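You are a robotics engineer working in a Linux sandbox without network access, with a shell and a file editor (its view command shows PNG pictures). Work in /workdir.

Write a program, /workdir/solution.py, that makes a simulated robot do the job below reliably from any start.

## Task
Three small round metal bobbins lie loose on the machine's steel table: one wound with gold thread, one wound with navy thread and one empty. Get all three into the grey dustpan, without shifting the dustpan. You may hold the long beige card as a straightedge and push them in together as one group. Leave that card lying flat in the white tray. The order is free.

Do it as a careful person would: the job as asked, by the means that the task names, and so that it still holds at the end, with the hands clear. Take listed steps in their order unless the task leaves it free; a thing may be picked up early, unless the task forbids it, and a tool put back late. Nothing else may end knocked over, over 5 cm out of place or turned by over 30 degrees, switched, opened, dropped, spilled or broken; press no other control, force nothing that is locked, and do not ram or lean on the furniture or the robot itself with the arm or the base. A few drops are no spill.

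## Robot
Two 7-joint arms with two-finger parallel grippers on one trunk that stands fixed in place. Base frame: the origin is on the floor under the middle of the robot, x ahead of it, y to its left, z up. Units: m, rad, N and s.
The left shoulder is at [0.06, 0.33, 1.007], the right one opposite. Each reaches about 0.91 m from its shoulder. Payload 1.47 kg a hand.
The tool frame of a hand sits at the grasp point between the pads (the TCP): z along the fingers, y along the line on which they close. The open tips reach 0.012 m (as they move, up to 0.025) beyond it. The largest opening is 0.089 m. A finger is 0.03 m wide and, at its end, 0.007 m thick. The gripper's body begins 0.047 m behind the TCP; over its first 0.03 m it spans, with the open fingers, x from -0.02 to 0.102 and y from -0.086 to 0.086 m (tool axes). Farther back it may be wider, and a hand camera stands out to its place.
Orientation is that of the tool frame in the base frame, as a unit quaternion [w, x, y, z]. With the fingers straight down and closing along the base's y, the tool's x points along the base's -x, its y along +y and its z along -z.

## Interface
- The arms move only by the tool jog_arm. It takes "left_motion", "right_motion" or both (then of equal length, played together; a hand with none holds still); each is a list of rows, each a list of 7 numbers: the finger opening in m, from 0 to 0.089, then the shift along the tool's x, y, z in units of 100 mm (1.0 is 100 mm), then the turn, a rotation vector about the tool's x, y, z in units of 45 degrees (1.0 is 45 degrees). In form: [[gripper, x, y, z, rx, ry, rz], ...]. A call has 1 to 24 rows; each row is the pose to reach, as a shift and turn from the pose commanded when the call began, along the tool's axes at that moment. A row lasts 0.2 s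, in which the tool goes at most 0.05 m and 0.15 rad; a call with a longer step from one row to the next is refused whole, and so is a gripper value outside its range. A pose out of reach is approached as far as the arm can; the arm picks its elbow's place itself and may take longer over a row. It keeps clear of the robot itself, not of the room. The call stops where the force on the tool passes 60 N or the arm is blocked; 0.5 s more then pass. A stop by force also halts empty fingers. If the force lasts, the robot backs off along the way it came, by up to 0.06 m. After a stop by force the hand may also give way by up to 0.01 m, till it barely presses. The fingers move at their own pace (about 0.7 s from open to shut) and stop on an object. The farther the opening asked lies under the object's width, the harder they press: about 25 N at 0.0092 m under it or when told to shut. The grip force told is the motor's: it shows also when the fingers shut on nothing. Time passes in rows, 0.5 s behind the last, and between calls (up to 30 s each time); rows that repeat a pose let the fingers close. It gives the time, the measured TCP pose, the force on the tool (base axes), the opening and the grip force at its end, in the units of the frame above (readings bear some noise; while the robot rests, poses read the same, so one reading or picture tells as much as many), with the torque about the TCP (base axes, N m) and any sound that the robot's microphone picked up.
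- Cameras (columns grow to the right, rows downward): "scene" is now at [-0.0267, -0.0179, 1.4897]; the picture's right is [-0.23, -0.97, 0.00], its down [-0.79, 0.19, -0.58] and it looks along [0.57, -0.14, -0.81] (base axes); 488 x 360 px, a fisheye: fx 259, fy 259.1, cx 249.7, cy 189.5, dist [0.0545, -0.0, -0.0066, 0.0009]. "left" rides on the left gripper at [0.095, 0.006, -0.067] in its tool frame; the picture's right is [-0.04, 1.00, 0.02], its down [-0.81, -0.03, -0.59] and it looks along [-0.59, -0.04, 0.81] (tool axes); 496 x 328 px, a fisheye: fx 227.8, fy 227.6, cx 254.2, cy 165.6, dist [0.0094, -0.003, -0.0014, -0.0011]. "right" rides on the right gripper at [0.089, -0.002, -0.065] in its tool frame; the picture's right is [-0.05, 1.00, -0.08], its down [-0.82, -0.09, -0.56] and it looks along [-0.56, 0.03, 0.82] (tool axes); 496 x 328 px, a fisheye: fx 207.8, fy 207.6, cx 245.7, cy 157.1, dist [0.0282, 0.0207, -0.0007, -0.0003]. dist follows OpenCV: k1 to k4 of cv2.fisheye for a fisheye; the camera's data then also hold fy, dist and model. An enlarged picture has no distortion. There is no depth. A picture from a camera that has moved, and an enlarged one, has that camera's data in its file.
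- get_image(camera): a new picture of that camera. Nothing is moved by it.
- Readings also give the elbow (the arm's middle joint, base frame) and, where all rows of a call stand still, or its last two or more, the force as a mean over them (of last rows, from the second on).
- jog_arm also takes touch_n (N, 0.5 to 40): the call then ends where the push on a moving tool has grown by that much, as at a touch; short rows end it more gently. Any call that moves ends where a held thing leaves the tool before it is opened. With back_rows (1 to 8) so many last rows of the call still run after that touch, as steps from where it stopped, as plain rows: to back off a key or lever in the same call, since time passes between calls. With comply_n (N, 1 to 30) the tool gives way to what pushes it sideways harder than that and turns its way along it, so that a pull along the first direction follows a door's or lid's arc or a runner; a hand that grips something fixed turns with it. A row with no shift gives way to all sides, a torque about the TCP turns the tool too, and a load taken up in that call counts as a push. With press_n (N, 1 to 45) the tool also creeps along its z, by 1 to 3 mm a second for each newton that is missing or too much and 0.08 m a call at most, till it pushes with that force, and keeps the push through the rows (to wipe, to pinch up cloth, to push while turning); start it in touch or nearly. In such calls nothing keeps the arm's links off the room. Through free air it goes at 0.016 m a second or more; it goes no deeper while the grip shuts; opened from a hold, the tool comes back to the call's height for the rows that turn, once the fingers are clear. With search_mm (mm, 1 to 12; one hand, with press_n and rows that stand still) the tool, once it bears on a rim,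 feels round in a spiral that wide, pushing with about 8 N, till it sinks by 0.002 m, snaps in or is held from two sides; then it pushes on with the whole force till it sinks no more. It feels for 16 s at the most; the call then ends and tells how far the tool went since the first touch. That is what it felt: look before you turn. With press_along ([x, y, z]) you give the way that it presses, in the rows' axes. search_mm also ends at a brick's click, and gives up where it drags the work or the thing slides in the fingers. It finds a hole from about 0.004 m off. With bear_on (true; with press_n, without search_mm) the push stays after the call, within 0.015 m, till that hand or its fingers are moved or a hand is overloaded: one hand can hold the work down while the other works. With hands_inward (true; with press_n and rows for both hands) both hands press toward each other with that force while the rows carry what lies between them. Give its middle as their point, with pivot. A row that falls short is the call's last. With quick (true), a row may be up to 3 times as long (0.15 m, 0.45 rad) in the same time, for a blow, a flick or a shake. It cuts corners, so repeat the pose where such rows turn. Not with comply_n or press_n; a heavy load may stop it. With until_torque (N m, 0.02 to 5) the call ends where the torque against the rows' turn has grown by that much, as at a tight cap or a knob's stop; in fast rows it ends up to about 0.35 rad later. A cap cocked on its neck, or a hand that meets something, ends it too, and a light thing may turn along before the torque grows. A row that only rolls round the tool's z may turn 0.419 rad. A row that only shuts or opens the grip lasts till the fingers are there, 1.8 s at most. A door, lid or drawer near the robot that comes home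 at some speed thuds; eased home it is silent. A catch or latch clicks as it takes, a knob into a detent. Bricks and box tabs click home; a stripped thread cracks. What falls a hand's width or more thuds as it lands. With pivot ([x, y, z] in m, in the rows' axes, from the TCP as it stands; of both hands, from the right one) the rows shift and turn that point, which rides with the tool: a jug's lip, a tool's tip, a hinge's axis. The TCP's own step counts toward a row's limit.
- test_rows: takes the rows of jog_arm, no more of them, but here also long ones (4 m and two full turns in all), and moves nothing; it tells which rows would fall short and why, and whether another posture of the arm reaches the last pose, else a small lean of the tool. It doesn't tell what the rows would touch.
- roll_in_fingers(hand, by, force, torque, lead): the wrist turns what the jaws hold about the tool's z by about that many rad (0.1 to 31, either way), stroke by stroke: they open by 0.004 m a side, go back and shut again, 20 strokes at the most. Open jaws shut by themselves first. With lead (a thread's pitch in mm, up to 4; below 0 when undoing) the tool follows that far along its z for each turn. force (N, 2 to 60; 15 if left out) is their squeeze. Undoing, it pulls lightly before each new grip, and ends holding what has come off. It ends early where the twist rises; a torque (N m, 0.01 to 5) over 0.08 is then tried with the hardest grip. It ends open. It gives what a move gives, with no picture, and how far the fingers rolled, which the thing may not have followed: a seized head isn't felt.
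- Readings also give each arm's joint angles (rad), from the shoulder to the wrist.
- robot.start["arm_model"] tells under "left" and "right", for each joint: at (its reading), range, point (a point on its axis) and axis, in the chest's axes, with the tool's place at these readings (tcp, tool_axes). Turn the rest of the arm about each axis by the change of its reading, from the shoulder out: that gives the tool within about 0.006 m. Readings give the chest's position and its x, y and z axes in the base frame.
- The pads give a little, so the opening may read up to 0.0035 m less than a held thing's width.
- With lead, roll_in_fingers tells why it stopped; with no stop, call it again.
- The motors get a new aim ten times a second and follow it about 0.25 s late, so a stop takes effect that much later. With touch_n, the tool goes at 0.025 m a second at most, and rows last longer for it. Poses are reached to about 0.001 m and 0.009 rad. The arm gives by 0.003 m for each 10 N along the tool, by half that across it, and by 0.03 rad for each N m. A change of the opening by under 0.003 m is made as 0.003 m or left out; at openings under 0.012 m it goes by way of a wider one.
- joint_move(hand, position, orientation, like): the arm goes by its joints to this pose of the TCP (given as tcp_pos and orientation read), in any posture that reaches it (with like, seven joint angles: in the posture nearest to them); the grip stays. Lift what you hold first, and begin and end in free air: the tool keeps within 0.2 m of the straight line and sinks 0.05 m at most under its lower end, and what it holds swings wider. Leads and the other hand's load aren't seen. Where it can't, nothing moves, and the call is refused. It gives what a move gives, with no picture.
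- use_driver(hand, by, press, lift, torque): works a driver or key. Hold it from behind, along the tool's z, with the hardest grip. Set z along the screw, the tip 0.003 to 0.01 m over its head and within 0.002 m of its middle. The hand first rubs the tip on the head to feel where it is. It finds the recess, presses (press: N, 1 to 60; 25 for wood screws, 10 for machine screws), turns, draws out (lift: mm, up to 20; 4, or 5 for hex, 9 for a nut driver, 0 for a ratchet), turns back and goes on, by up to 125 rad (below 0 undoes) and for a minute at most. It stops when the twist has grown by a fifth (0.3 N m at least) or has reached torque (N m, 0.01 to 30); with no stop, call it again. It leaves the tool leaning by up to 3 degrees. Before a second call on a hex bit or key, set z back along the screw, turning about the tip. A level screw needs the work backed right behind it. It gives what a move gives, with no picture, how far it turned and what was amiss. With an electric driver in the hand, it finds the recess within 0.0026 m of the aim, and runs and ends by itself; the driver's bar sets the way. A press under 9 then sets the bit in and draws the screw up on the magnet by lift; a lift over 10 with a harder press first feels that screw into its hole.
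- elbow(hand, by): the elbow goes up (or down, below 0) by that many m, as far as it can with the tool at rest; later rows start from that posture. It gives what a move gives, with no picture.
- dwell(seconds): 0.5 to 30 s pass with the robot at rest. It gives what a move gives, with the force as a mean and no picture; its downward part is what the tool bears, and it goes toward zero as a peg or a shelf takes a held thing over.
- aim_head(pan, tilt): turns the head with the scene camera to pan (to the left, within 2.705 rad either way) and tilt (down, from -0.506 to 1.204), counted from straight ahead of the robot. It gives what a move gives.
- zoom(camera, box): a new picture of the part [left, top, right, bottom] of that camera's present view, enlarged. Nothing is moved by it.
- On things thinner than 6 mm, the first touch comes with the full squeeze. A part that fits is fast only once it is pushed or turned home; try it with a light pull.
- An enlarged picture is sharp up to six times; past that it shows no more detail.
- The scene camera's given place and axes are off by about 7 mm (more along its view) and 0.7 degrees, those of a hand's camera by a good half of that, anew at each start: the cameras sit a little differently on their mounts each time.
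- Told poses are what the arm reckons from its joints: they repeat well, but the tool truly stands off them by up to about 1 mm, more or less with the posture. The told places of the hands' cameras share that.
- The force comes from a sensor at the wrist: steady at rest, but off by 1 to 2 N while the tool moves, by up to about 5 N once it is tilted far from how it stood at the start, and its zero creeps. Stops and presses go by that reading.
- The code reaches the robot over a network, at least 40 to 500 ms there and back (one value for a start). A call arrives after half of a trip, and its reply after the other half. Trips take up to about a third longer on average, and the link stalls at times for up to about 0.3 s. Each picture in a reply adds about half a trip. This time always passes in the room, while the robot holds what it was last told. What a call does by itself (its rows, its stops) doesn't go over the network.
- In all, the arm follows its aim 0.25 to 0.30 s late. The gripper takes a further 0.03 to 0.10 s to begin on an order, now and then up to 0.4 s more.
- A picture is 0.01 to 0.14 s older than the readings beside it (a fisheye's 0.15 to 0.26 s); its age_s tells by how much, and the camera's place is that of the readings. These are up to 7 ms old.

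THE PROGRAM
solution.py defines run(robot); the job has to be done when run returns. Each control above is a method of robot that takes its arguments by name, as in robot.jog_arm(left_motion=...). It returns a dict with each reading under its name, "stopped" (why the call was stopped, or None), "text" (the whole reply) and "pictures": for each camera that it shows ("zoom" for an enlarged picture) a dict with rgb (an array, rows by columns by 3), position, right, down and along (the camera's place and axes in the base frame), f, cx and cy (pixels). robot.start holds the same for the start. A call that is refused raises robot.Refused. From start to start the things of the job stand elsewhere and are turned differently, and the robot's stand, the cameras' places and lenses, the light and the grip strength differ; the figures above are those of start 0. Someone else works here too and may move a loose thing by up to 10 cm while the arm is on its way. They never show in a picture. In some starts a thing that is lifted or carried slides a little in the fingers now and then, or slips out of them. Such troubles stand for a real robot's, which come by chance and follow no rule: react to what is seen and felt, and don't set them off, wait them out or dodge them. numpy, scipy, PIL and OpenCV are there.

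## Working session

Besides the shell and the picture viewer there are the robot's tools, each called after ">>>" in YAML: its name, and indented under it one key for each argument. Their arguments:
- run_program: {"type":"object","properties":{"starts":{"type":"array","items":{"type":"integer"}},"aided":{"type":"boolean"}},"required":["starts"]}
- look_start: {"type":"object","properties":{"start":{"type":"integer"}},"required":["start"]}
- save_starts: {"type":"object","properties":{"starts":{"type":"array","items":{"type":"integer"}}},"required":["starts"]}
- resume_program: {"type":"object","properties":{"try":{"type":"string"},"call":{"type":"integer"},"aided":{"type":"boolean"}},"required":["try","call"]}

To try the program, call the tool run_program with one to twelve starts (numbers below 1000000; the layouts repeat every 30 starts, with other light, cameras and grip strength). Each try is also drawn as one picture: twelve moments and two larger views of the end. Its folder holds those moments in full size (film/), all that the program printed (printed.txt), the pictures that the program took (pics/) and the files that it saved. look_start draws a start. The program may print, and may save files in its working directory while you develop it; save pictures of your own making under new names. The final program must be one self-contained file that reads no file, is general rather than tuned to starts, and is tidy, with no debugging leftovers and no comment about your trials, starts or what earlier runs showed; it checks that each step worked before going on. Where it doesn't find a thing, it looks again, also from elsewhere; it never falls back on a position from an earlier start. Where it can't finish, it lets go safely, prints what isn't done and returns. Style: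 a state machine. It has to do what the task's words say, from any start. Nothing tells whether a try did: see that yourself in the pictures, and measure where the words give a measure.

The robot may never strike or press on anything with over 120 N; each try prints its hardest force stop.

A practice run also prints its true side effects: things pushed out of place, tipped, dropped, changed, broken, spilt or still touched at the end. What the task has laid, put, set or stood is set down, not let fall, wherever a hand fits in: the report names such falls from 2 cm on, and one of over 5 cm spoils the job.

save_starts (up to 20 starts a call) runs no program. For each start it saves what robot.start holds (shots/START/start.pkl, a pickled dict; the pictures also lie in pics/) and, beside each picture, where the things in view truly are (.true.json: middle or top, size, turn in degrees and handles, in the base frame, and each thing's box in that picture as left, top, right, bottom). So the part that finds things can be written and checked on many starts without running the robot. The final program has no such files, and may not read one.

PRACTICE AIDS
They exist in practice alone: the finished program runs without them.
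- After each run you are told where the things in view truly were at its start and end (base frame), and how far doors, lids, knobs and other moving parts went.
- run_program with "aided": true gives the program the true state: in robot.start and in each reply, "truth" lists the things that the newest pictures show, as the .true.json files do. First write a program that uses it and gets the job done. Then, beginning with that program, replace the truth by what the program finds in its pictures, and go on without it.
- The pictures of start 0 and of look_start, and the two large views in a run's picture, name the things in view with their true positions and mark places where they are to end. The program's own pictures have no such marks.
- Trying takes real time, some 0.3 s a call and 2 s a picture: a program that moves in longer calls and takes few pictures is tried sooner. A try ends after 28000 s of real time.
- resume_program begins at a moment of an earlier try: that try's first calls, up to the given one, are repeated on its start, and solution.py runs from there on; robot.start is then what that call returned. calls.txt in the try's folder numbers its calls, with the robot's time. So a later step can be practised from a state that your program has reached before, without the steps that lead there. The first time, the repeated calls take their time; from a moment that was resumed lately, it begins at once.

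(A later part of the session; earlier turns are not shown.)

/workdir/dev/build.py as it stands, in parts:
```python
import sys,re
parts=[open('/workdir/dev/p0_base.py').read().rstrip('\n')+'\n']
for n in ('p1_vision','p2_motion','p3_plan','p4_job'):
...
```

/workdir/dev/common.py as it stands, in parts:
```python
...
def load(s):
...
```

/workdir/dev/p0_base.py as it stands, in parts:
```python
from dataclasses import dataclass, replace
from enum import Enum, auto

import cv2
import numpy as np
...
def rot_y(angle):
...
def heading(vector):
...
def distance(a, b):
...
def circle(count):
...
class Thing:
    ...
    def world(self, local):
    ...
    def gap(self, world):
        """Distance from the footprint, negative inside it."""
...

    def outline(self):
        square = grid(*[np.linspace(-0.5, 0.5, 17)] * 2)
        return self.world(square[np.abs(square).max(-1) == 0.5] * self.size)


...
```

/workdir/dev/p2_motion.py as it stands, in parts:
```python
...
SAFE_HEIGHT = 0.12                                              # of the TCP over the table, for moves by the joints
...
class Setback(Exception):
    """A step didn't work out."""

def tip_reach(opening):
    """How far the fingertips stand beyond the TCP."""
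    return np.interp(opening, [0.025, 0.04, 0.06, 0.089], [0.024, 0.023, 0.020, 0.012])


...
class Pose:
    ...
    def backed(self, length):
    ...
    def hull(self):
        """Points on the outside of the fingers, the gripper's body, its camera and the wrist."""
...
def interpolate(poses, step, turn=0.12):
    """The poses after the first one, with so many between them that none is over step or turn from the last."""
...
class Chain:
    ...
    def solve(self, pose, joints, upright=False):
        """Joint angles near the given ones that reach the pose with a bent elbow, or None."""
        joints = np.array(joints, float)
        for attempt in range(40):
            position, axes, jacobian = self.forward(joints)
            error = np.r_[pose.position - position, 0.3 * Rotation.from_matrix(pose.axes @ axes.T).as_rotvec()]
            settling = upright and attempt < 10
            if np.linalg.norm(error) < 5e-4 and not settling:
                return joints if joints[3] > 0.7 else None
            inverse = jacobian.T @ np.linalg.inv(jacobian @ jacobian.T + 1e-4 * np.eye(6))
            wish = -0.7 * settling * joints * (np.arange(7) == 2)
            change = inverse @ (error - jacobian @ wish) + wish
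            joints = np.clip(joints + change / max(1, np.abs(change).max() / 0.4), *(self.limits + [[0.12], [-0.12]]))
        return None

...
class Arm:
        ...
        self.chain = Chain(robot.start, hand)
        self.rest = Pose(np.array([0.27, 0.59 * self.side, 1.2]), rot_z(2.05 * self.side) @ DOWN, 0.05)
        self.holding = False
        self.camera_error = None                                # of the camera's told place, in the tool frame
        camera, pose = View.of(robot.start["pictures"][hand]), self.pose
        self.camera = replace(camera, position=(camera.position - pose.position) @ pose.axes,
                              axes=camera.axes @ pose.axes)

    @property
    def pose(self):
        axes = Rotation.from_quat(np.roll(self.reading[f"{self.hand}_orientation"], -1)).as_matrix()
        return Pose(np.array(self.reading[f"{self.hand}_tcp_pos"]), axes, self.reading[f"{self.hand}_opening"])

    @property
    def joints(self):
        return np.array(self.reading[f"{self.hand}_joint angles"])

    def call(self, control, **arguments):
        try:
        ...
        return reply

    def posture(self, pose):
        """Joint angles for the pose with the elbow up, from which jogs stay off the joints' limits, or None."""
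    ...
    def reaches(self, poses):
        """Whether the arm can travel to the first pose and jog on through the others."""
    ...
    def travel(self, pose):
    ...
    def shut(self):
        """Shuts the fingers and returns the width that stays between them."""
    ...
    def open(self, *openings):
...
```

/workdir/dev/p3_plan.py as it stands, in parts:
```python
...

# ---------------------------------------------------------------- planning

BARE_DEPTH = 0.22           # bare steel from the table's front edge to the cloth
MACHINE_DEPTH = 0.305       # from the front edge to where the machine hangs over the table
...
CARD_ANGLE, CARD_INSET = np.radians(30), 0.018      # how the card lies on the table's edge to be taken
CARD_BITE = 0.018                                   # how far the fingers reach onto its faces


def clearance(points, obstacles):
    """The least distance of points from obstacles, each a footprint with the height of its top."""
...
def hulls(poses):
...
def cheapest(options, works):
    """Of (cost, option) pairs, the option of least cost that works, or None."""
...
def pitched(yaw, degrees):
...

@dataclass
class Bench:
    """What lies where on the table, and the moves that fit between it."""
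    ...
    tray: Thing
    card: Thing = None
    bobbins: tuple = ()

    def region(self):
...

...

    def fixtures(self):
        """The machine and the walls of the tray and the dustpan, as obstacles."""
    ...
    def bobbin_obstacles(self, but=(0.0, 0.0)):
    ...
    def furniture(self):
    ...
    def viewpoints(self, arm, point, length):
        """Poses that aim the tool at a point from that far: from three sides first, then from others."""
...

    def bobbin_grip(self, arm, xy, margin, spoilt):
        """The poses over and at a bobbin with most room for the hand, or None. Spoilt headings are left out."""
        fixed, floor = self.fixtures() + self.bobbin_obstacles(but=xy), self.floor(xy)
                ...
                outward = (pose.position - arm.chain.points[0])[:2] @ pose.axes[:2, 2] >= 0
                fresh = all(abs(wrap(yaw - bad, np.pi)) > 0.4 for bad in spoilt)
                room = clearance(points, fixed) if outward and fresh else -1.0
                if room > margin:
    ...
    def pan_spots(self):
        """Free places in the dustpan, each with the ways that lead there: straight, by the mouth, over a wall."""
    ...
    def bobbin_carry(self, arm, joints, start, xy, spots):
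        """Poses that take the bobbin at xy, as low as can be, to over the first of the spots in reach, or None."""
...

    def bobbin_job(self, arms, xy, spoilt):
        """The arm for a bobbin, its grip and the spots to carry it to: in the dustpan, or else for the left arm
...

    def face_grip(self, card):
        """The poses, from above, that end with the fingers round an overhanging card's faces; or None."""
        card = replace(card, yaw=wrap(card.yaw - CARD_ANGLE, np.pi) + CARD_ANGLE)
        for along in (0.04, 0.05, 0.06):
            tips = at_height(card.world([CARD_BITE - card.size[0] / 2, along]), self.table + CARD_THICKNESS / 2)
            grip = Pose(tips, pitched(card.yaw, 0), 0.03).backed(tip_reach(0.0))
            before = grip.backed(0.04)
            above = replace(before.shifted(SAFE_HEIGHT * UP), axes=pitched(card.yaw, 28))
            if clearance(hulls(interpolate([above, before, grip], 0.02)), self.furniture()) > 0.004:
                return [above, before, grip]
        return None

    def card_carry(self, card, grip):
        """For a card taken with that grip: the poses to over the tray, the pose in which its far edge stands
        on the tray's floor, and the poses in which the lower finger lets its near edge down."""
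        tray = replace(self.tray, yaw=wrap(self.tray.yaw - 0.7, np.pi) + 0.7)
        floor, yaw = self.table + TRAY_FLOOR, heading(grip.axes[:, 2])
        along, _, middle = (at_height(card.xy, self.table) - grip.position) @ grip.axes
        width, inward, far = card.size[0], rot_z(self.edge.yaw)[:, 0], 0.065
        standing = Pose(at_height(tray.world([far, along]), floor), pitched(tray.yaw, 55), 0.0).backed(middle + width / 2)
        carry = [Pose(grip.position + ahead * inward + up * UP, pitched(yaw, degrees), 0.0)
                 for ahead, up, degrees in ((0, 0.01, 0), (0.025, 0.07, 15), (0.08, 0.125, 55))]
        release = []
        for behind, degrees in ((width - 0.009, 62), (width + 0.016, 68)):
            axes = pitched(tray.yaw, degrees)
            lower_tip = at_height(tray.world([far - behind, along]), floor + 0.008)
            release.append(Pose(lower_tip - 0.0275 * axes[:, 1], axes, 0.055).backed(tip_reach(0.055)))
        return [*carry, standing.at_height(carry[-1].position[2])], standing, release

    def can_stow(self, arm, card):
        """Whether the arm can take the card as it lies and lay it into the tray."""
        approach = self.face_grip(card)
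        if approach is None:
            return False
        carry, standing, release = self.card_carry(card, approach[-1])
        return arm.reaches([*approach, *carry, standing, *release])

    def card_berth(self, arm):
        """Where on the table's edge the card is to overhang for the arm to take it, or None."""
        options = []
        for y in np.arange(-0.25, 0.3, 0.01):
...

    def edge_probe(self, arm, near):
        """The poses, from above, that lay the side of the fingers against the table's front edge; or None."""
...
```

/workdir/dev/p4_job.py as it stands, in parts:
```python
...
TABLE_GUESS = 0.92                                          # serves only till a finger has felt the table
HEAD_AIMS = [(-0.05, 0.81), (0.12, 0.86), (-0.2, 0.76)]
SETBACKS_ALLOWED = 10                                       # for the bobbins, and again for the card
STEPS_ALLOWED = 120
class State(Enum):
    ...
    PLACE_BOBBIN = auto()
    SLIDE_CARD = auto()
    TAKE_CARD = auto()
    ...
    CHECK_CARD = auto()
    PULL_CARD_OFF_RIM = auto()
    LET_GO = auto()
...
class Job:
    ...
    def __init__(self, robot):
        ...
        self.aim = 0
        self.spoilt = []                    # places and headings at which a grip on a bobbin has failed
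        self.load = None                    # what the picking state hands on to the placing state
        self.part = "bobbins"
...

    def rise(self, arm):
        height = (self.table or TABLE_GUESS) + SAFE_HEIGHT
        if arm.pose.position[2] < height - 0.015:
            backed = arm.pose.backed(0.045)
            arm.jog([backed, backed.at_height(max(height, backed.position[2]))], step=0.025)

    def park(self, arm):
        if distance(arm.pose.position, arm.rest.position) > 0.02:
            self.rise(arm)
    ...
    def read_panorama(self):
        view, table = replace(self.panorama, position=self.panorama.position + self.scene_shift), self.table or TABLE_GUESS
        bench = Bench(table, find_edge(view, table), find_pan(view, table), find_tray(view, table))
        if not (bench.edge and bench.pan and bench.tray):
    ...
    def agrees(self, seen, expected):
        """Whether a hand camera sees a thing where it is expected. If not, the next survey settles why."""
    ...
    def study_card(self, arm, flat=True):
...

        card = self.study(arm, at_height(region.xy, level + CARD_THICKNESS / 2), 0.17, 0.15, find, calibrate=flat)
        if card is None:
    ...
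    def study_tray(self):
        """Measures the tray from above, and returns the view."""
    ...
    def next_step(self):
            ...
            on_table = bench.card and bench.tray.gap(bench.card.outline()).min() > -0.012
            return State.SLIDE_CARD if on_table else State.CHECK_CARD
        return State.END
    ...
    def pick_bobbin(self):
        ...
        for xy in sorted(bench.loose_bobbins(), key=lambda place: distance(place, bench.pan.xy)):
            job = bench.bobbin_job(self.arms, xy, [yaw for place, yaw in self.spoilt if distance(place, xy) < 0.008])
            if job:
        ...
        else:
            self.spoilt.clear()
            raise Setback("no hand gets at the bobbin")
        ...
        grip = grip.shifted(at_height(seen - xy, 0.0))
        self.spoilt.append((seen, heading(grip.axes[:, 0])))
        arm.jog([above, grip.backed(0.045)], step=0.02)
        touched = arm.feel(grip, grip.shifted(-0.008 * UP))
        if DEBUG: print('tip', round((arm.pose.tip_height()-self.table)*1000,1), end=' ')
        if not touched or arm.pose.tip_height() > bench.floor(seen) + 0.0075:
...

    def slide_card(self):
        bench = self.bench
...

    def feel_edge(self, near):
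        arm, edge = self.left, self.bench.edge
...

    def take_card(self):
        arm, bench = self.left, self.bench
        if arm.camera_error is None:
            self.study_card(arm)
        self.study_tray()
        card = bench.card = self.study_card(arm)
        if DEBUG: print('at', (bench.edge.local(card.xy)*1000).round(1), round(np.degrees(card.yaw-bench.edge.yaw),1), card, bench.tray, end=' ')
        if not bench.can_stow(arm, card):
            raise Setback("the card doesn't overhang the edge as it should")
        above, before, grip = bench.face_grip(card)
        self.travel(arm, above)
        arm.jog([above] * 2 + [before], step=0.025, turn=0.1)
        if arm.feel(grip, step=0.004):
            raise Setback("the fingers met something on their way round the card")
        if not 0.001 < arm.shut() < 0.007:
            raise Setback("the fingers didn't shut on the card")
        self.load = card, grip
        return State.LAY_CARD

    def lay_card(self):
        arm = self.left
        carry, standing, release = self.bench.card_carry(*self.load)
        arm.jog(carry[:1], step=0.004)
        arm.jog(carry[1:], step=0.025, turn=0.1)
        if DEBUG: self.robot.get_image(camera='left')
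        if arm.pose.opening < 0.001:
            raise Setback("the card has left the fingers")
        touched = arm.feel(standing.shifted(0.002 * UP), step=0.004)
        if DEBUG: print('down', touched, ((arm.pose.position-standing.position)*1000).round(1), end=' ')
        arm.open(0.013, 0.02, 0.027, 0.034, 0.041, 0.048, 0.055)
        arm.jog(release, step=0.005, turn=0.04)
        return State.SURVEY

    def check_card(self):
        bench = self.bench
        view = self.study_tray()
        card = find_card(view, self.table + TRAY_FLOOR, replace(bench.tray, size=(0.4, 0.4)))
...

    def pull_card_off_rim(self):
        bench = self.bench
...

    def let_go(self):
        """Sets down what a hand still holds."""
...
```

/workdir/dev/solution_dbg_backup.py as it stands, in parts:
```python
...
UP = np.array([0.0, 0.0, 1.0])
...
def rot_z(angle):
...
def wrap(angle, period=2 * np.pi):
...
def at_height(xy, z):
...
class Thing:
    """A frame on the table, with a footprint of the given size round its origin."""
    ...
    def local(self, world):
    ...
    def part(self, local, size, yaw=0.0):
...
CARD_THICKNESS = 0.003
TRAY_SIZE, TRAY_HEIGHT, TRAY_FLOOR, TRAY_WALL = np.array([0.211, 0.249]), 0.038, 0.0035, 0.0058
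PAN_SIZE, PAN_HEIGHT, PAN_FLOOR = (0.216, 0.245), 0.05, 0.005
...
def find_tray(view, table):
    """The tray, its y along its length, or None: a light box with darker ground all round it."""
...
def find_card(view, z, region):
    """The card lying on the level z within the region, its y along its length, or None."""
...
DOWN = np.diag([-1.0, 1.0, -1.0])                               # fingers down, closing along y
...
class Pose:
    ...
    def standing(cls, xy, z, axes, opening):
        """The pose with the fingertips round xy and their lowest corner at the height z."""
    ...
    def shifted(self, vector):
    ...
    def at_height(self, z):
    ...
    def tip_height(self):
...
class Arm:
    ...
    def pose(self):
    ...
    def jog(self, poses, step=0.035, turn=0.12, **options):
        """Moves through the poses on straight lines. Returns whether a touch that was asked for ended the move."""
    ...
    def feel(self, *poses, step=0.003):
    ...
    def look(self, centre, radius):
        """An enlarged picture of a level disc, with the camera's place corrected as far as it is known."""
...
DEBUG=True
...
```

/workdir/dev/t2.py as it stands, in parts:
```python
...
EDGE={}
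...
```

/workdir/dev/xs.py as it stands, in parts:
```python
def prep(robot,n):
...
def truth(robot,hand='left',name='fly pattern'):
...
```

>>> resume_program:
  try: "009_start65"
  call: 94
  aided: true

```text
start 65: the program ran to its end; ended at 275 s after 39 calls; force stops 0; side effects: pattern is still touched; picture: runs/015_start65/film.png
truly, at the start (base frame, m): full gold bobbin middle [0.57, -0.008, 0.924], turned -35.0 degrees; dustpan top [0.62, -0.195, 0.923], turned 98.0 degrees; empty bobbin middle [0.665, 0.047, 0.924], turned -95.0 degrees; full navy bobbin middle [0.674, 0.126, 0.924], turned -2.0 degrees; fly pattern middle [0.522, 0.195, 0.92], turned 99.0 degrees; issue tray top [0.538, 0.414, 0.921], turned 7.0 degrees; issue tray middle [0.538, 0.414, 0.937], turned 7.0 degrees
truly, at the end (base frame, m): dustpan top [0.62, -0.195, 0.923], turned 98.0 degrees; empty bobbin middle [0.564, -0.207, 0.927], turned -94.0 degrees; full navy bobbin middle [0.618, -0.2, 0.927], turned 39.0 degrees; fly pattern middle [0.522, 0.193, 0.92], turned 100.0 degrees; issue tray top [0.538, 0.414, 0.921], turned 7.0 degrees; issue tray middle [0.538, 0.414, 0.937], turned 7.0 degrees; back panel middle [0.802, 0.354, 0.923], turned 98.0 degrees; back panel middle [0.802, 0.354, 0.92], turned 97.0 degrees; lint brush middle [0.85, 0.074, 0.926], turned -17.0 degrees; dustpan middle [0.625, -0.232, 0.95], turned 98.0 degrees
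True
(array([0.522, 0.195, 0.92 ]), 99.0) [0.5409 0.2041 0.9408]
3 0 0.089 moved [ 0. -1.  0.] 0.0 [-0.7, 1.7, 3.2] [0.04, 0.04, -0.01] -1.2
7 0 0.089 moved [0. 0. 0.] 1.0 [-0.5, 4.3, 7.2] [0.09, 0.02, 0.0] -1.4
3 0.4 0.066 moved [0. 0. 0.] 0.0 [1.0, 1.8, 2.0] [-0.01, 0.06, -0.06] -0.1
7 0.4 0.066 moved [0. 0. 0.] 0.0 [-0.6, 4.6, 6.2] [0.13, 0.01, -0.01] -0.2
3 0 0.015 moved [ 0. -1.  0.] 0.0 [-0.3, 1.8, 2.6] [0.04, -0.02, -0.01] -0.2
7 0 0.015 moved [0. 0. 0.] 0.0 [-0.6, 4.5, 7.3] [0.13, 0.08, -0.05] -0.3
```

```bash
cd /workdir/dev && cat > x1.py <<'E'

def run(robot):
    prep(robot,5)
    arm=Arm(robot,'left'); p0=arm.pose; z=p0.tip_height()-0.003
    r=robot.get_image(camera='left'); t=[t for t in r['truth'] if t['name']=='fly pattern'][0]; print(t)
    c,yaw=truth(robot); card=Thing(c[:2],np.radians(yaw),(0.0634,0.204))
    arm.jog([arm.pose.shifted(0.08*UP)])
    op=card.size[0]+0.008; play=np.array([0.004,np.radians(12)])
    P=lambda t:Pose.standing(t.xy,z,rot_z(t.yaw-np.pi/2)@DOWN,op)
    p=P(card)
    arm.jog([p.shifted(0.08*UP),p.shifted(0.012*UP)])
    print(arm.feel(p.shifted(-0.006*UP)),arm.pose.tip_height()-z,arm.pose.opening,op)
    h=arm.pose.position[2]
    arm.look(at_height(card.xy,z),0.1)
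    for d,a in ((-0.08,0),(0,-60),(0.04,0),(0,-70),(0.03,0),(0,60),(-0.08,0)):
        card=card.part([d,0],card.size,np.radians(a))
        lead=card.part([np.sign(d)*play[0],0],card.size,np.sign(a)*play[1])
        arm.jog([P(lead).at_height(arm.pose.position[2]),P(card).at_height(arm.pose.position[2])],step=0.008,turn=0.07,press_n=4)
        c2,yaw2=truth(robot)
        print(d,a,'err',(card.local(c2)*1000).round(1),round(np.degrees(wrap(np.radians(yaw2)-card.yaw)),1),c2[2],arm.reading['left_ft_force'],round((arm.pose.tip_height()-z)*1000,1),arm.pose.opening)
    arm.jog([arm.pose.shifted(0.08*UP)])
    print(truth(robot))
E
python3 build.py debug xs.py x1.py
```

```text
1356 lines
```

>>> resume_program:
  try: "009_start65"
  call: 94
  aided: true

```text
start 65: the program crashed; ended at 241 s after 15 calls; force stops 0; side effects: issue tray is still touched; picture: runs/016_start65/film.png
truly, at the start (base frame, m): full gold bobbin middle [0.57, -0.008, 0.924], turned -35.0 degrees; dustpan top [0.62, -0.195, 0.923], turned 98.0 degrees; empty bobbin middle [0.665, 0.047, 0.924], turned -95.0 degrees; full navy bobbin middle [0.674, 0.126, 0.924], turned -2.0 degrees; fly pattern middle [0.522, 0.195, 0.92], turned 99.0 degrees; issue tray top [0.538, 0.414, 0.921], turned 7.0 degrees; issue tray middle [0.538, 0.414, 0.937], turned 7.0 degrees
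truly, at the end (base frame, m): dustpan top [0.62, -0.195, 0.923], turned 98.0 degrees; empty bobbin middle [0.564, -0.207, 0.927], turned -94.0 degrees; full navy bobbin middle [0.618, -0.2, 0.927], turned 39.0 degrees; fly pattern middle [0.561, 0.141, 0.92], turned 38.0 degrees; issue tray top [0.538, 0.414, 0.921], turned 7.0 degrees; issue tray middle [0.538, 0.414, 0.937], turned 7.0 degrees; lint brush middle [0.85, 0.074, 0.926], turned -17.0 degrees; back panel middle [0.802, 0.354, 0.923], turned 98.0 degrees; back panel middle [0.802, 0.354, 0.92], turned 97.0 degrees; dustpan middle [0.625, -0.232, 0.95], turned 98.0 degrees
{'name': 'fly pattern', 'centre': [0.522, 0.195, 0.92], 'size': [0.061, 0.2, 0.003], 'yaw': 99.0, 'tilt': 0, 'foot_top_z': [0.918, 0.921]}
True 6.318120703430186e-05 0.072 0.07139999999999999
-0.08 0 err [3.2 1. ] 0.0 0.92 [-0.3, -0.2, 3.0] -0.1 0.071
0 -60 err [-1.5  3.8] 4.0 0.92 [0.9, -0.5, 4.8] -0.0 0.071
0.04 0 err [-5.1  2.6] 0.0 0.92 [1.1, 0.0, 5.6] -0.0 0.0717
Traceback (most recent call last):
  File "solution.py", line 1352, in run
    arm.jog([P(lead).at_height(arm.pose.position[2]),P(card).at_height(arm.pose.position[2])],step=0.008,turn=0.07,press_n=4)
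    ~~~~~~~^^^^^^^^^^^^^^^^^^^^^^^^^^^^^^^^^^^^^^^^^^^^^^^^^^^^^^^^^^^^^^^^^^^^^^^^^^^^^^^^^^^^^^^^^^^^^^^^^^^^^^^^^^^^^^^^^^
  File "solution.py", line 573, in jog
    raise Setback(f"the {self.hand} hand fell short of its aim")
<run_path>.Setback: the left hand fell short of its aim
```

View /workdir/runs/016_start65/film.png

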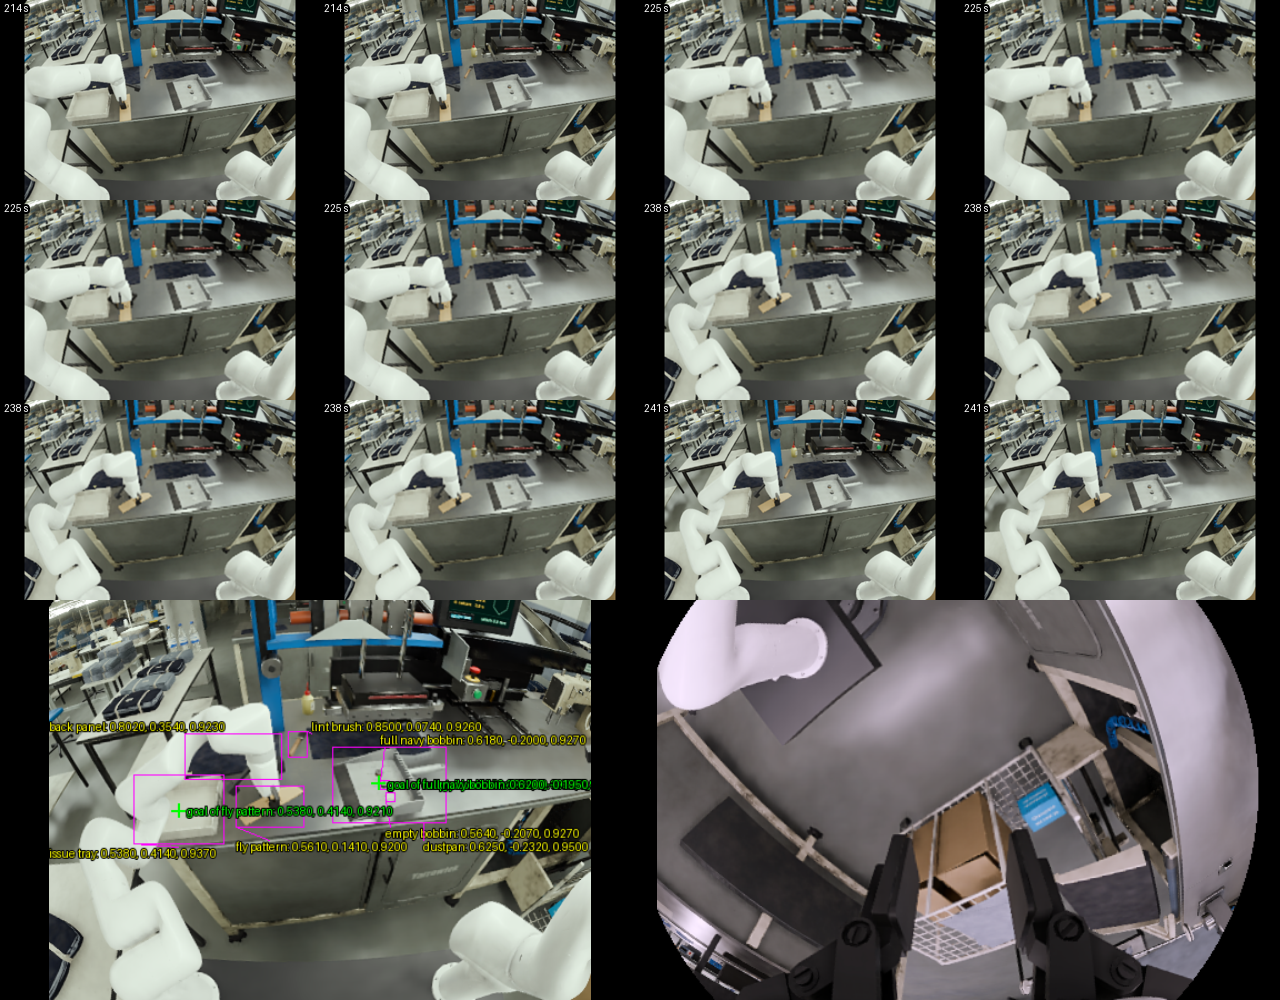

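```bash
cd /workdir/dev && mkdir -p old && cp p*.py old/ && python3 - <<'E'
import re
def sub(fn,a,b,cnt=1):
    s=open(fn).read(); assert s.count(a)>=1,(fn,a); open(fn,'w').write(s.replace(a,b,cnt))
def between(fn,a,b,new):
    s=open(fn).read(); i=s.index(a); j=s.index(b,i); open(fn,'w').write(s[:i]+new+s[j:])
open('ed.py','w').write('''def sub(fn,a,b,cnt=1):
    s=open(fn).read(); assert s.count(a)>=1,(fn,a); open(fn,'w').write(s.replace(a,b,cnt))
def between(fn,a,b,new):
    s=open(fn).read(); i=s.index(a); j=s.index(b,i); open(fn,'w').write(s[:i]+new+s[j:])
''')
sub('p0_base.py','from dataclasses','from contextlib import suppress\nfrom dataclasses')
sub('p0_base.py','from enum import Enum, auto\n','from enum import Enum, auto\nfrom itertools import product\n')
between('p0_base.py','    def outline(self):','\n\n# ------','''    def outline(self):
        return self.world(UNIT_OUTLINE * self.size)
''')
sub('p0_base.py','''@dataclass
class Thing:''','''UNIT_OUTLINE = circle(64) / np.abs(circle(64)).max(-1, keepdims=True) / 2


@dataclass
class Thing:''')
sub('p2_motion.py','''def tip_reach''','''class Shortfall(Setback):
    """A hand didn't get all the way to its aim."""


def tip_reach''')
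sub('p2_motion.py','raise Setback(f"the {self.hand} hand fell','raise Shortfall(f"the {self.hand} hand fell')
sub('p2_motion.py','reach the pose with a bent elbow, or None','reach the pose with the elbow bent and up, or None')
sub('p2_motion.py','return joints if joints[3] > 0.7 else None','return joints if joints[3] > 0.7 and abs(joints[2]) < 0.7 and abs(joints[6]) < 2.9 else None')

sub('p3_plan.py','''CARD_BITE = 0.018                                   # how far the fingers reach onto its faces
''','''CARD_BITE = 0.018                                   # how far the fingers reach onto its faces
CARD_SLACK, CARD_PLAY = 0.007, np.radians(14)       # of the card between fingers that steer it
''')
sub('p3_plan.py','''    card: Thing = None
    bobbins: tuple = ()
''','''    failures: list          # places and headings at which a grip has failed
    card: Thing = None
    bobbins: tuple = ()
''')
sub('p3_plan.py','''    def fixtures(self):''','''    def untried(self, xy, yaw, radius):
        return all(distance(xy, bad.xy) > radius or abs(wrap(yaw - bad.yaw, np.pi)) > 0.4 for bad in self.failures)

    def fixtures(self):''')
sub('p3_plan.py','''xy, margin, spoilt):
        """The poses over and at a bobbin with most room for the hand, or None. Spoilt headings are left out."""''','''xy, margin):
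        """The poses over and at a bobbin with most room for the hand, or None."""''')
sub('p3_plan.py','''                fresh = all(abs(wrap(yaw - bad, np.pi)) > 0.4 for bad in spoilt)
                room = clearance(points, fixed) if outward and fresh else -1.0''','''                room = clearance(points, fixed) if outward and self.untried(xy, yaw, 0.008) else -1.0''')
sub('p3_plan.py','def bobbin_job(self, arms, xy, spoilt)','def bobbin_job(self, arms, xy)')
sub('p3_plan.py','xy, margin, spoilt)','xy, margin)')
between('p3_plan.py','    def face_grip(self, card):','    def edge_probe','''    def face_grip(self, card):
        """The poses, from above, that end with the fingers round an overhanging card's faces; or None.
        The wrist then has to fit between the shoulders."""
        slant = wrap(card.yaw - self.edge.yaw, np.pi)
        card = replace(card, yaw=self.edge.yaw + slant)
        for along in np.copysign([0.04, 0.05, 0.06], slant):
            tips = at_height(card.world([CARD_BITE - card.size[0] / 2, along]), self.table + CARD_THICKNESS / 2)
            grip = Pose(tips, pitched(card.yaw, 0), 0.03).backed(tip_reach(0.0))
            before = grip.backed(0.04)
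            poses = [replace(before.shifted(SAFE_HEIGHT * UP), axes=pitched(card.yaw, 28)), before, grip]
            if (-0.12 < before.backed(0.26).position[1] < 0.16
                    and clearance(hulls(interpolate(poses, 0.02)), self.furniture()) > 0.004):
                return poses
        return None

    def card_carry(self, card, grip, pitch):
        """For a card taken with that grip: the poses to over the tray; then the pose in which its far edge
        stands on the tray's floor and those in which the lower finger lets its near edge down."""
        tray = replace(self.tray, yaw=wrap(self.tray.yaw - 0.7, np.pi) + 0.7)
        along, _, middle = (at_height(card.xy, self.table) - grip.position) @ grip.axes
        width, reach, far = card.size[0], middle + card.size[0] / 2, 0.065

        def holding(xy, height, yaw, degrees):
            return Pose(at_height(xy, self.table + height), pitched(yaw, degrees), 0.0).backed(reach)

        inward, goal = grip.backed(-reach).position + 0.06 * rot_z(self.edge.yaw)[:, 0], tray.world([far, along])
        carry = [grip.shifted(0.01 * UP), grip.backed(-0.01).shifted(0.04 * UP),
                 holding(inward, 0.075, heading(grip.axes[:, 2]), pitch),
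                 holding(goal, 0.055, tray.yaw, pitch), holding(goal, 0.05, tray.yaw, 55)]
        lay = [holding(goal, TRAY_FLOOR + 0.002, tray.yaw, 55)]
        for behind, degrees in ((width - 0.009, 62), (width + 0.016, 68)):
            axes = pitched(tray.yaw, degrees)
            lower_tip = at_height(tray.world([far - behind, along]), self.table + TRAY_FLOOR + 0.008)
            lay.append(Pose(lower_tip - 0.0275 * axes[:, 1], axes, 0.055).backed(tip_reach(0.055)))
        return carry, lay

    def card_stowage(self, arm, card):
        """The poses that take the card as it lies, carry it as level as can be and lay it down; or None."""
        approach = self.face_grip(card) if self.untried(card.xy, card.yaw, 0.04) else None
        for pitch in (22, 38, 55) if approach else ():
            carry, lay = self.card_carry(card, approach[-1], pitch)
            if (clearance(hulls(interpolate(carry, 0.02)), self.fixtures()) > 0.004
                    and arm.reaches([*approach, *carry, *lay])):
                return approach, carry, lay
        return None

    def card_routes(self):
        """Pairs (cost, the card's places) for ways onto the table's edge. Fingers astride the card can only turn
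        it and shift it sideways, so each way is a turn, a shift, a turn and a shift."""
        card, edge, routes = self.card, self.edge, []
        tightest = min(self.room(card.outline()).min(), 0.005) - 0.003
        for turn, shift, side in product(np.radians(np.arange(-150, 151, 15)), np.arange(-10, 11) * 0.02, (-1, 1)):
            turned = replace(card, yaw=card.yaw + turn)
            halt = turned.part([shift, 0], card.size)
            rest = wrap(edge.yaw + side * CARD_ANGLE - halt.yaw, np.pi)
            rest *= abs(rest) > 0.1
            aimed = replace(halt, yaw=halt.yaw + rest)
            depths = edge.local([card.xy, halt.xy])[:, 0]
            run = (CARD_INSET - depths[1]) / np.cos(aimed.yaw - edge.yaw)
            route = [card, turned, halt, aimed, aimed.part([run, 0], card.size)]
            legs = np.abs([0.1 * turn, shift, 0.1 * rest, run])
            if (turn and depths[0] < 0.03) or ((shift or rest) and not 0.03 < depths[1] < BARE_DEPTH):
                continue
            room = self.room(np.array([Thing(a.xy + k * (b.xy - a.xy), a.yaw + k * (b.yaw - a.yaw), card.size).outline()
                                       for a, b, leg in zip(route, route[1:], legs)
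                                       for k in np.linspace(0, 1, int(leg / 0.015) + 2)[1:]])).min(1)
            if room.min() > tightest and room[-1] > 0.005:
                awkward = abs(route[-1].xy[1] - 0.02 - 0.27 * np.sin(wrap(aimed.yaw, np.pi)))
                routes.append((legs.sum() + 0.03 * np.count_nonzero(legs) + 5 * np.maximum(0.02 - room, 0).sum()
                               + awkward * legs[:3].any(), route))
        return routes

    def card_steering(self, arm, route):
        """The poses, from above, of fingers that steer the card along the route without squeezing it; or None.
        After a long way they stop short of the edge, for another look."""
        *halts, berth = route
        if distance(halts[0].xy, berth.xy) > 0.045 or any(halt.yaw != berth.yaw for halt in halts):
            berth = berth.part([0.018 / np.cos(berth.yaw - self.edge.yaw), 0], berth.size)
        places = halts[:1]
        for a, b in zip(halts, [*halts[1:], berth]):
            shift, turn = np.sign(np.round([a.local(b.xy)[0], b.yaw - a.yaw], 4))
            places += [b.part([shift * CARD_SLACK / 2, 0], b.size, turn * CARD_PLAY), b] if shift or turn else []
        for roll in (np.pi / 2, -np.pi / 2):
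            poses = []
            for place in places:
                lean = 0.015 * (self.edge.local(place.xy)[0] < 0.05)    # lifts the outer finger clear of the edge
                axes = rot_y(lean) @ rot_z(place.yaw + roll) @ DOWN
                poses.append(Pose.standing(place.xy, self.table, axes, place.size[0] + CARD_SLACK))
            if clearance(hulls(poses[:1] + interpolate(poses, 0.02)), self.fixtures()) > 0.003:
                for aside in (0.03, 0.0):
                    above = poses[0].at_height(self.table + SAFE_HEIGHT).shifted(aside * poses[0].axes[:, 0])
                    if clearance(above.hull(), self.fixtures()) > 0.01 and arm.reaches([above, *poses]):
                        return [above, *poses]
        return None

    def card_slide(self, arms):
        """The arm and its poses that steer the card to where the left hand can take it, or None."""
        routes = [(cost, route) for cost, route in self.card_routes() if self.face_grip(route[-1])]
        for arm in (arms["left"], arms["right"]):
            route = cheapest(routes, lambda r: self.card_steering(arm, r) and self.card_stowage(arms["left"], r[-1]))
            if route:
                return arm, self.card_steering(arm, route)
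        return None

    def card_nudge(self, arm):
        """For a card that rests on the tray's rim: a pose on a free part of the rim, and the ends of a stroke just
        over the rim that pushes the card off it, to the side where most of it lies. Or None."""
        card, tray, options = self.card, self.tray, []
        side, lengths = np.sign(tray.gap(card.xy)), np.arange(0.01, 0.16, 0.005)
        rim = tray.world(UNIT_OUTLINE * (tray.size - TRAY_WALL))
        free = rim[np.argmin(np.abs(card.gap(rim) - 0.06))]
        for quarter, roll in product(range(4), (0, np.pi)):
            yaw = card.yaw + quarter * np.pi / 2
            way, axes = rot_z(yaw)[:2, 0], rot_z(yaw + roll) @ DOWN
            room = side * tray.gap(card.outline() + lengths[:, None, None] * way)
            costs = np.maximum(0.025 - room, 0).mean(1) + 0.002 * lengths
            length, behind = lengths[np.argmin(costs)], card.xy - (card.size[quarter % 2] / 2 + 0.015) * way
            if self.edge.local(card.xy + length * way)[0] > 0.03:
                options.append((costs.min(), [Pose.standing(xy, self.table + TRAY_HEIGHT, axes, 0.03)
                                              for xy in (free + 0.018 * axes[:2, 1], behind - 0.03 * way,
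                                                         behind + length * way)]))
        return cheapest(options, lambda poses: self.edge.local(hulls(poses))[:, 0].max() < MACHINE_DEPTH
                        and arm.reaches([poses[0].backed(0.07), poses[0], poses[1].backed(0.07), *poses[1:]]))

''')
E
python3 - <<'E'
import sys; sys.path.insert(0,'/workdir/dev')
from t2 import *
for s,(e,T,z) in list(EDGE.items())[:10]: print(s,T['issue tray']['size'],T['fly pattern']['size'])
print(list(EDGE))
E
```

```text
30 [0.217, 0.256, 0.039] [0.062, 0.19, 0.003]
31 [0.21, 0.248, 0.038] [0.065, 0.198, 0.003]
32 [0.217, 0.256, 0.039] [0.065, 0.189, 0.003]
33 [0.218, 0.257, 0.04] [0.061, 0.203, 0.003]
34 [0.207, 0.245, 0.038] [0.066, 0.187, 0.003]
35 [0.207, 0.245, 0.038] [0.061, 0.2, 0.003]
36 [0.215, 0.254, 0.039] [0.068, 0.193, 0.003]
37 [0.209, 0.247, 0.038] [0.065, 0.199, 0.003]
38 [0.207, 0.245, 0.038] [0.069, 0.198, 0.003]
39 [0.214, 0.252, 0.039] [0.062, 0.2, 0.003]
[30, 31, 32, 33, 34, 35, 36, 37, 38, 39, 40, 41, 42, 43, 44, 46, 47, 48, 49, 50, 51, 53, 54, 57]
```

```bash
cd /workdir/dev && python3 - <<'E'
from ed import *
between('p3_plan.py','    def card_nudge','    def edge_probe','''    def card_nudge(self, arm):
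        """For a card that rests on the tray's rim: the poses, from above, of a stroke just over the rim that
        pushes the card off it, to the side where most of it lies. Or None."""
        card, tray, options = self.card, self.tray, []
        side, lengths = np.sign(tray.gap(card.xy)), np.arange(0.01, 0.16, 0.005)
        height = self.table + TRAY_HEIGHT * tray.size[1] / TRAY_SIZE[1] + 0.002
        for quarter, roll in product(range(4), (0, np.pi)):
            yaw = card.yaw + quarter * np.pi / 2
            way = rot_z(yaw)[:2, 0]
            room = side * tray.gap(card.outline() + lengths[:, None, None] * way)
            costs = np.maximum(0.025 - room, 0).mean(1) + 0.002 * lengths
            length, behind = lengths[np.argmin(costs)], card.xy - (card.size[quarter % 2] / 2 + 0.015) * way
            if self.edge.local(card.xy + length * way)[0] > 0.03:
                first, last = (Pose.standing(behind + k * way, height, rot_z(yaw + roll) @ DOWN, 0.03)
                               for k in (-0.025, length))
                options.append((costs.min(), [first.backed(0.08), first, last]))
        return cheapest(options, lambda poses: clearance(hulls(poses), self.fixtures()) > 0 and arm.reaches(poses))

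''')
f='p4_job.py'
sub(f,'''    SLIDE_CARD = auto()''','''    MEASURE_CARD = auto()
    SLIDE_CARD = auto()''')
sub(f,'PULL_CARD_OFF_RIM','PUSH_CARD_OFF_RIM',-1)
sub(f,"        self.spoilt = []                    # places and headings at which a grip on a bobbin has failed\n","        self.failures = []\n")
sub(f,"find_tray(view, table))","find_tray(view, table), self.failures)")
sub(f,"State.SLIDE_CARD if on_table","State.MEASURE_CARD if on_table")
sub(f,"xy, [yaw for place, yaw in self.spoilt if distance(place, xy) < 0.008])","xy)")
sub(f,"self.spoilt.append((seen, heading(grip.axes[:, 0])))","self.failures.append(Thing(seen, heading(grip.axes[:, 0])))")
sub(f,"self.spoilt.","self.failures.",-1)
sub(f,'''        arm.jog([above, grip.backed(0.045)], step=0.02)
        touched = arm.feel(grip, grip.shifted(-0.008 * UP))
''','''        touched = arm.feel(above, grip.backed(0.02), step=0.005) or arm.feel(grip, grip.shifted(-0.008 * UP))
''')
between(f,'    def rise','    def park','''    def rise(self, arm):
        height = (self.table or TABLE_GUESS) + SAFE_HEIGHT
        if arm.pose.position[2] < height - 0.015:
            with suppress(Shortfall):
                arm.jog([arm.pose.backed(0.045)], step=0.02)
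            arm.jog([arm.pose.at_height(max(height, arm.pose.position[2]))])

''')
between(f,'    def slide_card','    def feel_edge','''    def measure_card(self):
        bench = self.bench
        in_reach = len(bench.viewpoints(self.left, at_height(bench.card.xy, self.table), CARD_VIEW)) > 3
        card = self.study_card(self.left if in_reach else self.arms["right"])
        if not self.agrees(card.xy, bench.card.xy):
            return State.SURVEY
        self.study_tray()
        bench.card = card
        if DEBUG: print('at', (bench.edge.local(card.xy)*1000).round(1), round(np.degrees(wrap(card.yaw-bench.edge.yaw,np.pi)),1), card.size, end=' ')
        return State.TAKE_CARD if self.edge_known(card.xy) and bench.card_stowage(self.left, card) else State.SLIDE_CARD

    def slide_card(self):
        job = self.bench.card_slide(self.arms)
        if job is None:
            self.failures.clear()
            raise Setback("there is no free way for the card to the table's edge")
        arm, (above, first, *poses) = job
        if not self.edge_known(poses[-1].position):
            self.feel_edge(poses[-1].position)
            return State.SLIDE_CARD
        self.travel(arm, above)
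        arm.jog([above] * 3)
        card = self.bench.card
        seen = find_card(arm.look(at_height(card.xy, self.table), 0.13), self.table, replace(card, size=(0.3, 0.3)))
        if DEBUG: print('seen', seen and ((card.local(seen.xy)*1000).round(1), round(np.degrees(wrap(seen.yaw-card.yaw,np.pi)),1), seen.size), end=' ')
        if seen is None or card.gap(seen.outline()).max() > 0.008:
            raise Setback("the card isn't where it was seen")
        if arm.feel(first.backed(0.015), step=0.005) or not arm.feel(first.backed(-0.006)):
            raise Setback("the fingers didn't get down to the table")
        if DEBUG: print('tip', round((arm.pose.tip_height()-self.table)*1000,1), len(poses), end=' ')
        if arm.pose.tip_height() > self.table + 0.002:
            raise Setback("the fingers didn't get down astride the card")
        arm.jog([pose.at_height(arm.pose.position[2]) for pose in poses], step=0.008, turn=0.07, press_n=4.0)
        return State.SURVEY

    def edge_known(self, near):
        return self.edge_point is not None and distance(self.edge_point, near) < 0.16

''')
between(f,'    def take_card','    def check_card','''    def take_card(self):
        arm, card = self.left, self.bench.card
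        (above, before, grip), *self.load = self.bench.card_stowage(arm, card)
        self.failures.append(card)
        self.travel(arm, above)
        arm.jog([above] * 2 + [before], step=0.025, turn=0.1)
        if arm.feel(grip, step=0.004):
            raise Setback("the fingers met something on their way round the card")
        if not 0.001 < arm.shut() < 0.007:
            raise Setback("the fingers didn't shut on the card")
        self.failures.pop()
        return State.LAY_CARD

    def lay_card(self):
        arm, (carry, lay) = self.left, self.load
        arm.jog(carry[:1], step=0.004)
        arm.jog(carry[1:], step=0.02, turn=0.1)
        if DEBUG: self.robot.get_image(camera='left')
        for _ in range(4):
            if arm.pose.opening < 0.001:
                raise Setback("the card has left the fingers")
            hover, unloaded = arm.pose, arm.torque
            arm.feel(lay[0], step=0.004)
            if DEBUG: print('down', ((arm.pose.position-lay[0].position)*1000).round(1), (arm.torque-unloaded).round(2), end=' ')
            if arm.pose.position[2] < lay[0].position[2] + 0.02:
                break
            lengthwise = lay[0].axes[:, 0]      # an end has met the rim, and the torque tells which
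            aside = 0.012 * np.sign(np.cross(arm.torque - unloaded, UP) @ lengthwise) * lengthwise
            lay = [pose.shifted(aside) for pose in lay]
            arm.jog([hover, hover.shifted(aside)], step=0.01)
        arm.open(0.013, 0.02, 0.027, 0.034, 0.041, 0.048, 0.055)
        if arm.feel(*lay[1:], step=0.005):
            raise Setback("the fingers met something as they let the card down")
        return State.SURVEY

''')
between(f,'    def pull_card_off_rim','    def let_go','''    def push_card_off_rim(self):
        arm, bench = self.left, self.bench
        bench.card = self.study_card(arm, flat=False)
        if DEBUG: print(bench.card, end=' ')
        poses = bench.card_nudge(arm)
        if poses is None:
            raise Setback("the fingers can't get at the card on the tray's rim")
        self.setbacks["card"] += 1
        self.travel(arm, poses[0])
        arm.feel(*poses, step=0.005)
        return State.SURVEY

''')
sub(f,"level + CARD_THICKNESS / 2), 0.17, 0.15","level + CARD_THICKNESS / 2), CARD_VIEW, 0.15")
sub(f,"SETBACKS_ALLOWED = 10 ","CARD_VIEW = 0.17                                            # from how far a hand looks at the card\nSETBACKS_ALLOWED = 10 ")
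sub('p2_motion.py','''    def call(self''','''    @property
    def torque(self):
        return np.array(self.reading[f"{self.hand}_torque"])

    def call(self''')
E
cat > t2.py <<'E'
from data import *
from p3_plan import *
import time,sys,types,os
np.set_printoptions(precision=3,suppress=True,linewidth=200)
EDGE=pickle.load(open('/workdir/dev/edges.pkl','rb'))
def mk(s):
    e,T,z=EDGE[s]; d,_=load(s%20); rob=types.SimpleNamespace(start=d)
    th=lambda t:Thing(np.array(t['centre'][:2]),wrap(np.radians(t['yaw']),np.pi),np.array(t['size'][:2]))
    t=T['dustpan_top']; pan=Thing(np.array(t['top'][:2]),np.radians(t['yaw'])).part([0.026,0],PAN_SIZE)
    return Bench(z,e,pan,th(T['issue tray']),[],th(T['fly pattern']),tuple(np.array(T[k]['centre'][:2]) for k in T if 'bobbin' in k)),Arm(rob,'left'),Arm(rob,'right')
def bob(b,A):
    o=''
    for xy in sorted(b.bobbins,key=lambda xy:distance(xy,b.pan.xy)):
        j=b.bobbin_job(A,xy)
        if j is None: o+='NOGRIP '
        else:
            a,g,sp=j; c=b.bobbin_carry(a,a.posture(g[1]),g[1],xy,sp)
            o+=f"[{a.hand[0]} l{np.degrees(np.arcsin(g[1].axes[2,0])):.0f} c{clearance(hulls(g),b.fixtures()+b.bobbin_obstacles(xy))*1000:.0f} h{round((max(p.tip_height() for p in c)-b.table)*1000)} v{len(b.viewpoints(a,at_height(xy,b.table+.011),.11))}] "
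        b.bobbins=tuple(q for q in b.bobbins if q is not xy)+((b.pan_spots()[0][0][-1]),)
    return o
def card(b,A):
    o=''
    for it in range(5):
        st=b.card_stowage(A['left'],b.card)
        if st: return o+f"OK y {b.card.xy[1]:.2f} a {np.degrees(wrap(b.card.yaw,np.pi)):.0f} wrist {st[0][1].backed(.26).position[1]:.2f} pitch {np.degrees(np.arcsin(-st[1][2].axes[2,2])):.0f} room {b.room(b.card.outline()).min():.3f}"
        t0=time.time(); j=b.card_slide(A)
        if j is None: return o+f'NOSLIDE routes {len(b.card_routes())} {time.time()-t0:.0f}s'
        p=j[1][-1]; o+=f'{j[0].hand[0]}{len(j[1])//2-1} {time.time()-t0:.1f}s '
        b.card=Thing(p.backed(-0.018).position[:2],wrap(heading(p.axes[:,1]),np.pi)+0.03,b.card.size)
    return o+'LOOP'
def one(s):
    b,L,R=mk(s); A={'left':L,'right':R}; o=f'{s} '
    if 'b' in sys.argv[1]: o+=bob(b,A)
    if 'c' in sys.argv[1]: b.bobbins=(); o+=card(b,A)
    return o
if __name__=='__main__':
    from multiprocessing import Pool
    for o in Pool(4).imap(one,[int(a) for a in sys.argv[2:]] or list(EDGE)): print(o,flush=True)
E
nproc; OMP_NUM_THREADS=1 timeout 550 python3 t2.py bc
```

```text
2
30 [r l0 c42 h16 v7] [r l0 c55 h16 v7] NOGRIP l4 1.9s l1 1.5s OK y 0.02 a -25 wrist 0.13 pitch 55 room 0.022
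31 [r l0 c55 h16 v7] [r l-10 c46 h16 v7] [r l0 c73 h16 v7] NOSLIDE routes 217 63s
32 [r l0 c31 h16 v7] [r l0 c45 h16 v7] [r l0 c57 h16 v7] l4 7.6s l1 1.7s OK y 0.05 a -25 wrist 0.15 pitch 22 room 0.032
33 [r l0 c50 h16 v7] [r l0 c45 h16 v7] [r l0 c25 h16 v7] l4 1.1s l1 1.0s OK y -0.08 a -34 wrist 0.08 pitch 22 room 0.015
34 [r l-10 c22 h70 v7] [r l-19 c10 h70 v7] [r l-19 c23 h70 v7] NOSLIDE routes 156 47s
35 [r l0 c55 h16 v7] [r l-10 c37 h16 v7] [r l-19 c60 h16 v7] NOSLIDE routes 47 14s
36 [r l0 c26 h20 v7] [r l-19 c22 h16 v7] [r l0 c41 h22 v7] l4 2.1s l1 2.1s OK y -0.11 a -31 wrist 0.03 pitch 38 room 0.127
37 [r l0 c50 h16 v7] [r l0 c62 h16 v7] [r l-19 c23 h16 v7] l4 14.9s l1 1.8s OK y -0.01 a -26 wrist 0.10 pitch 55 room 0.035
38 [r l0 c55 h16 v7] [r l0 c55 h16 v7] [r l0 c32 h16 v7] l2 2.2s l1 1.8s OK y -0.01 a -31 wrist 0.13 pitch 22 room 0.041
39 [r l0 c40 h16 v7] [r l-10 c33 h16 v7] [r l-10 c28 h16 v7] NOSLIDE routes 201 62s
40 [r l-10 c41 h16 v7] [r l0 c86 h16 v7] [r l0 c19 h16 v7] NOSLIDE routes 6 3s
41 [r l0 c59 h16 v7] [r l-10 c63 h16 v7] [r l-10 c41 h16 v7] l4 12.1s l1 1.9s OK y 0.06 a -21 wrist 0.15 pitch 38 room 0.059
42 [r l0 c11 h17 v7] [r l0 c52 h16 v7] [r l-10 c55 h22 v7] l4 1.2s l1 1.1s OK y -0.05 a -25 wrist 0.06 pitch 22 room 0.050
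43 [r l0 c30 h16 v7] [r l0 c59 h16 v7] [r l0 c95 h16 v7] l4 18.1s l1 1.5s OK y 0.01 a -23 wrist 0.10 pitch 55 room 0.014
44 [r l-10 c43 h16 v7] [r l-10 c67 h16 v7] [r l-19 c13 h34 v7] NOSLIDE routes 36 10s
46 [r l0 c34 h56 v7] [r l0 c62 h70 v7] [r l-19 c18 h70 v7] l2 2.0s l1 1.7s OK y 0.04 a -24 wrist 0.14 pitch 22 room 0.020
47 [r l0 c41 h16 v7] [r l0 c72 h16 v7] [r l0 c62 h16 v7] l4 1.8s l1 1.5s OK y 0.01 a -22 wrist 0.10 pitch 22 room 0.028
48 [r l0 c55 h16 v7] [r l0 c25 h16 v7] [r l0 c45 h16 v7] l2 1.6s l1 1.2s l1 1.2s OK y -0.04 a -32 wrist 0.10 pitch 22 room 0.018
49 [r l0 c23 h16 v7] [r l0 c32 h16 v7] [r l-10 c62 h16 v7] l2 2.1s l1 1.6s OK y 0.07 a -20 wrist 0.15 pitch 38 room 0.035
50 [r l0 c24 h17 v7] [r l0 c44 h16 v7] [r l10 c56 h16 v7] l2 1.6s l1 1.4s OK y 0.03 a 29 wrist -0.09 pitch 22 room 0.046
51 [r l-10 c20 h16 v3] [r l-10 c29 h16 v7] [r l0 c19 h44 v7] l4 1.5s l1 1.4s OK y 0.02 a -26 wrist 0.13 pitch 22 room 0.021
53 [r l-10 c34 h16 v7] [r l-19 c26 h16 v3] [l l0 c16 h44 v7] NOSLIDE routes 138 21s
54 [r l0 c46 h70 v7] [r l0 c38 h16 v7] [r l0 c45 h16 v7] l3 1.0s l1 1.0s OK y -0.02 a -29 wrist 0.11 pitch 22 room 0.011
57 [r l-10 c22 h39 v7] [r l-10 c41 h29 v7] NOGRIP NOSLIDE routes 173 18s
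```

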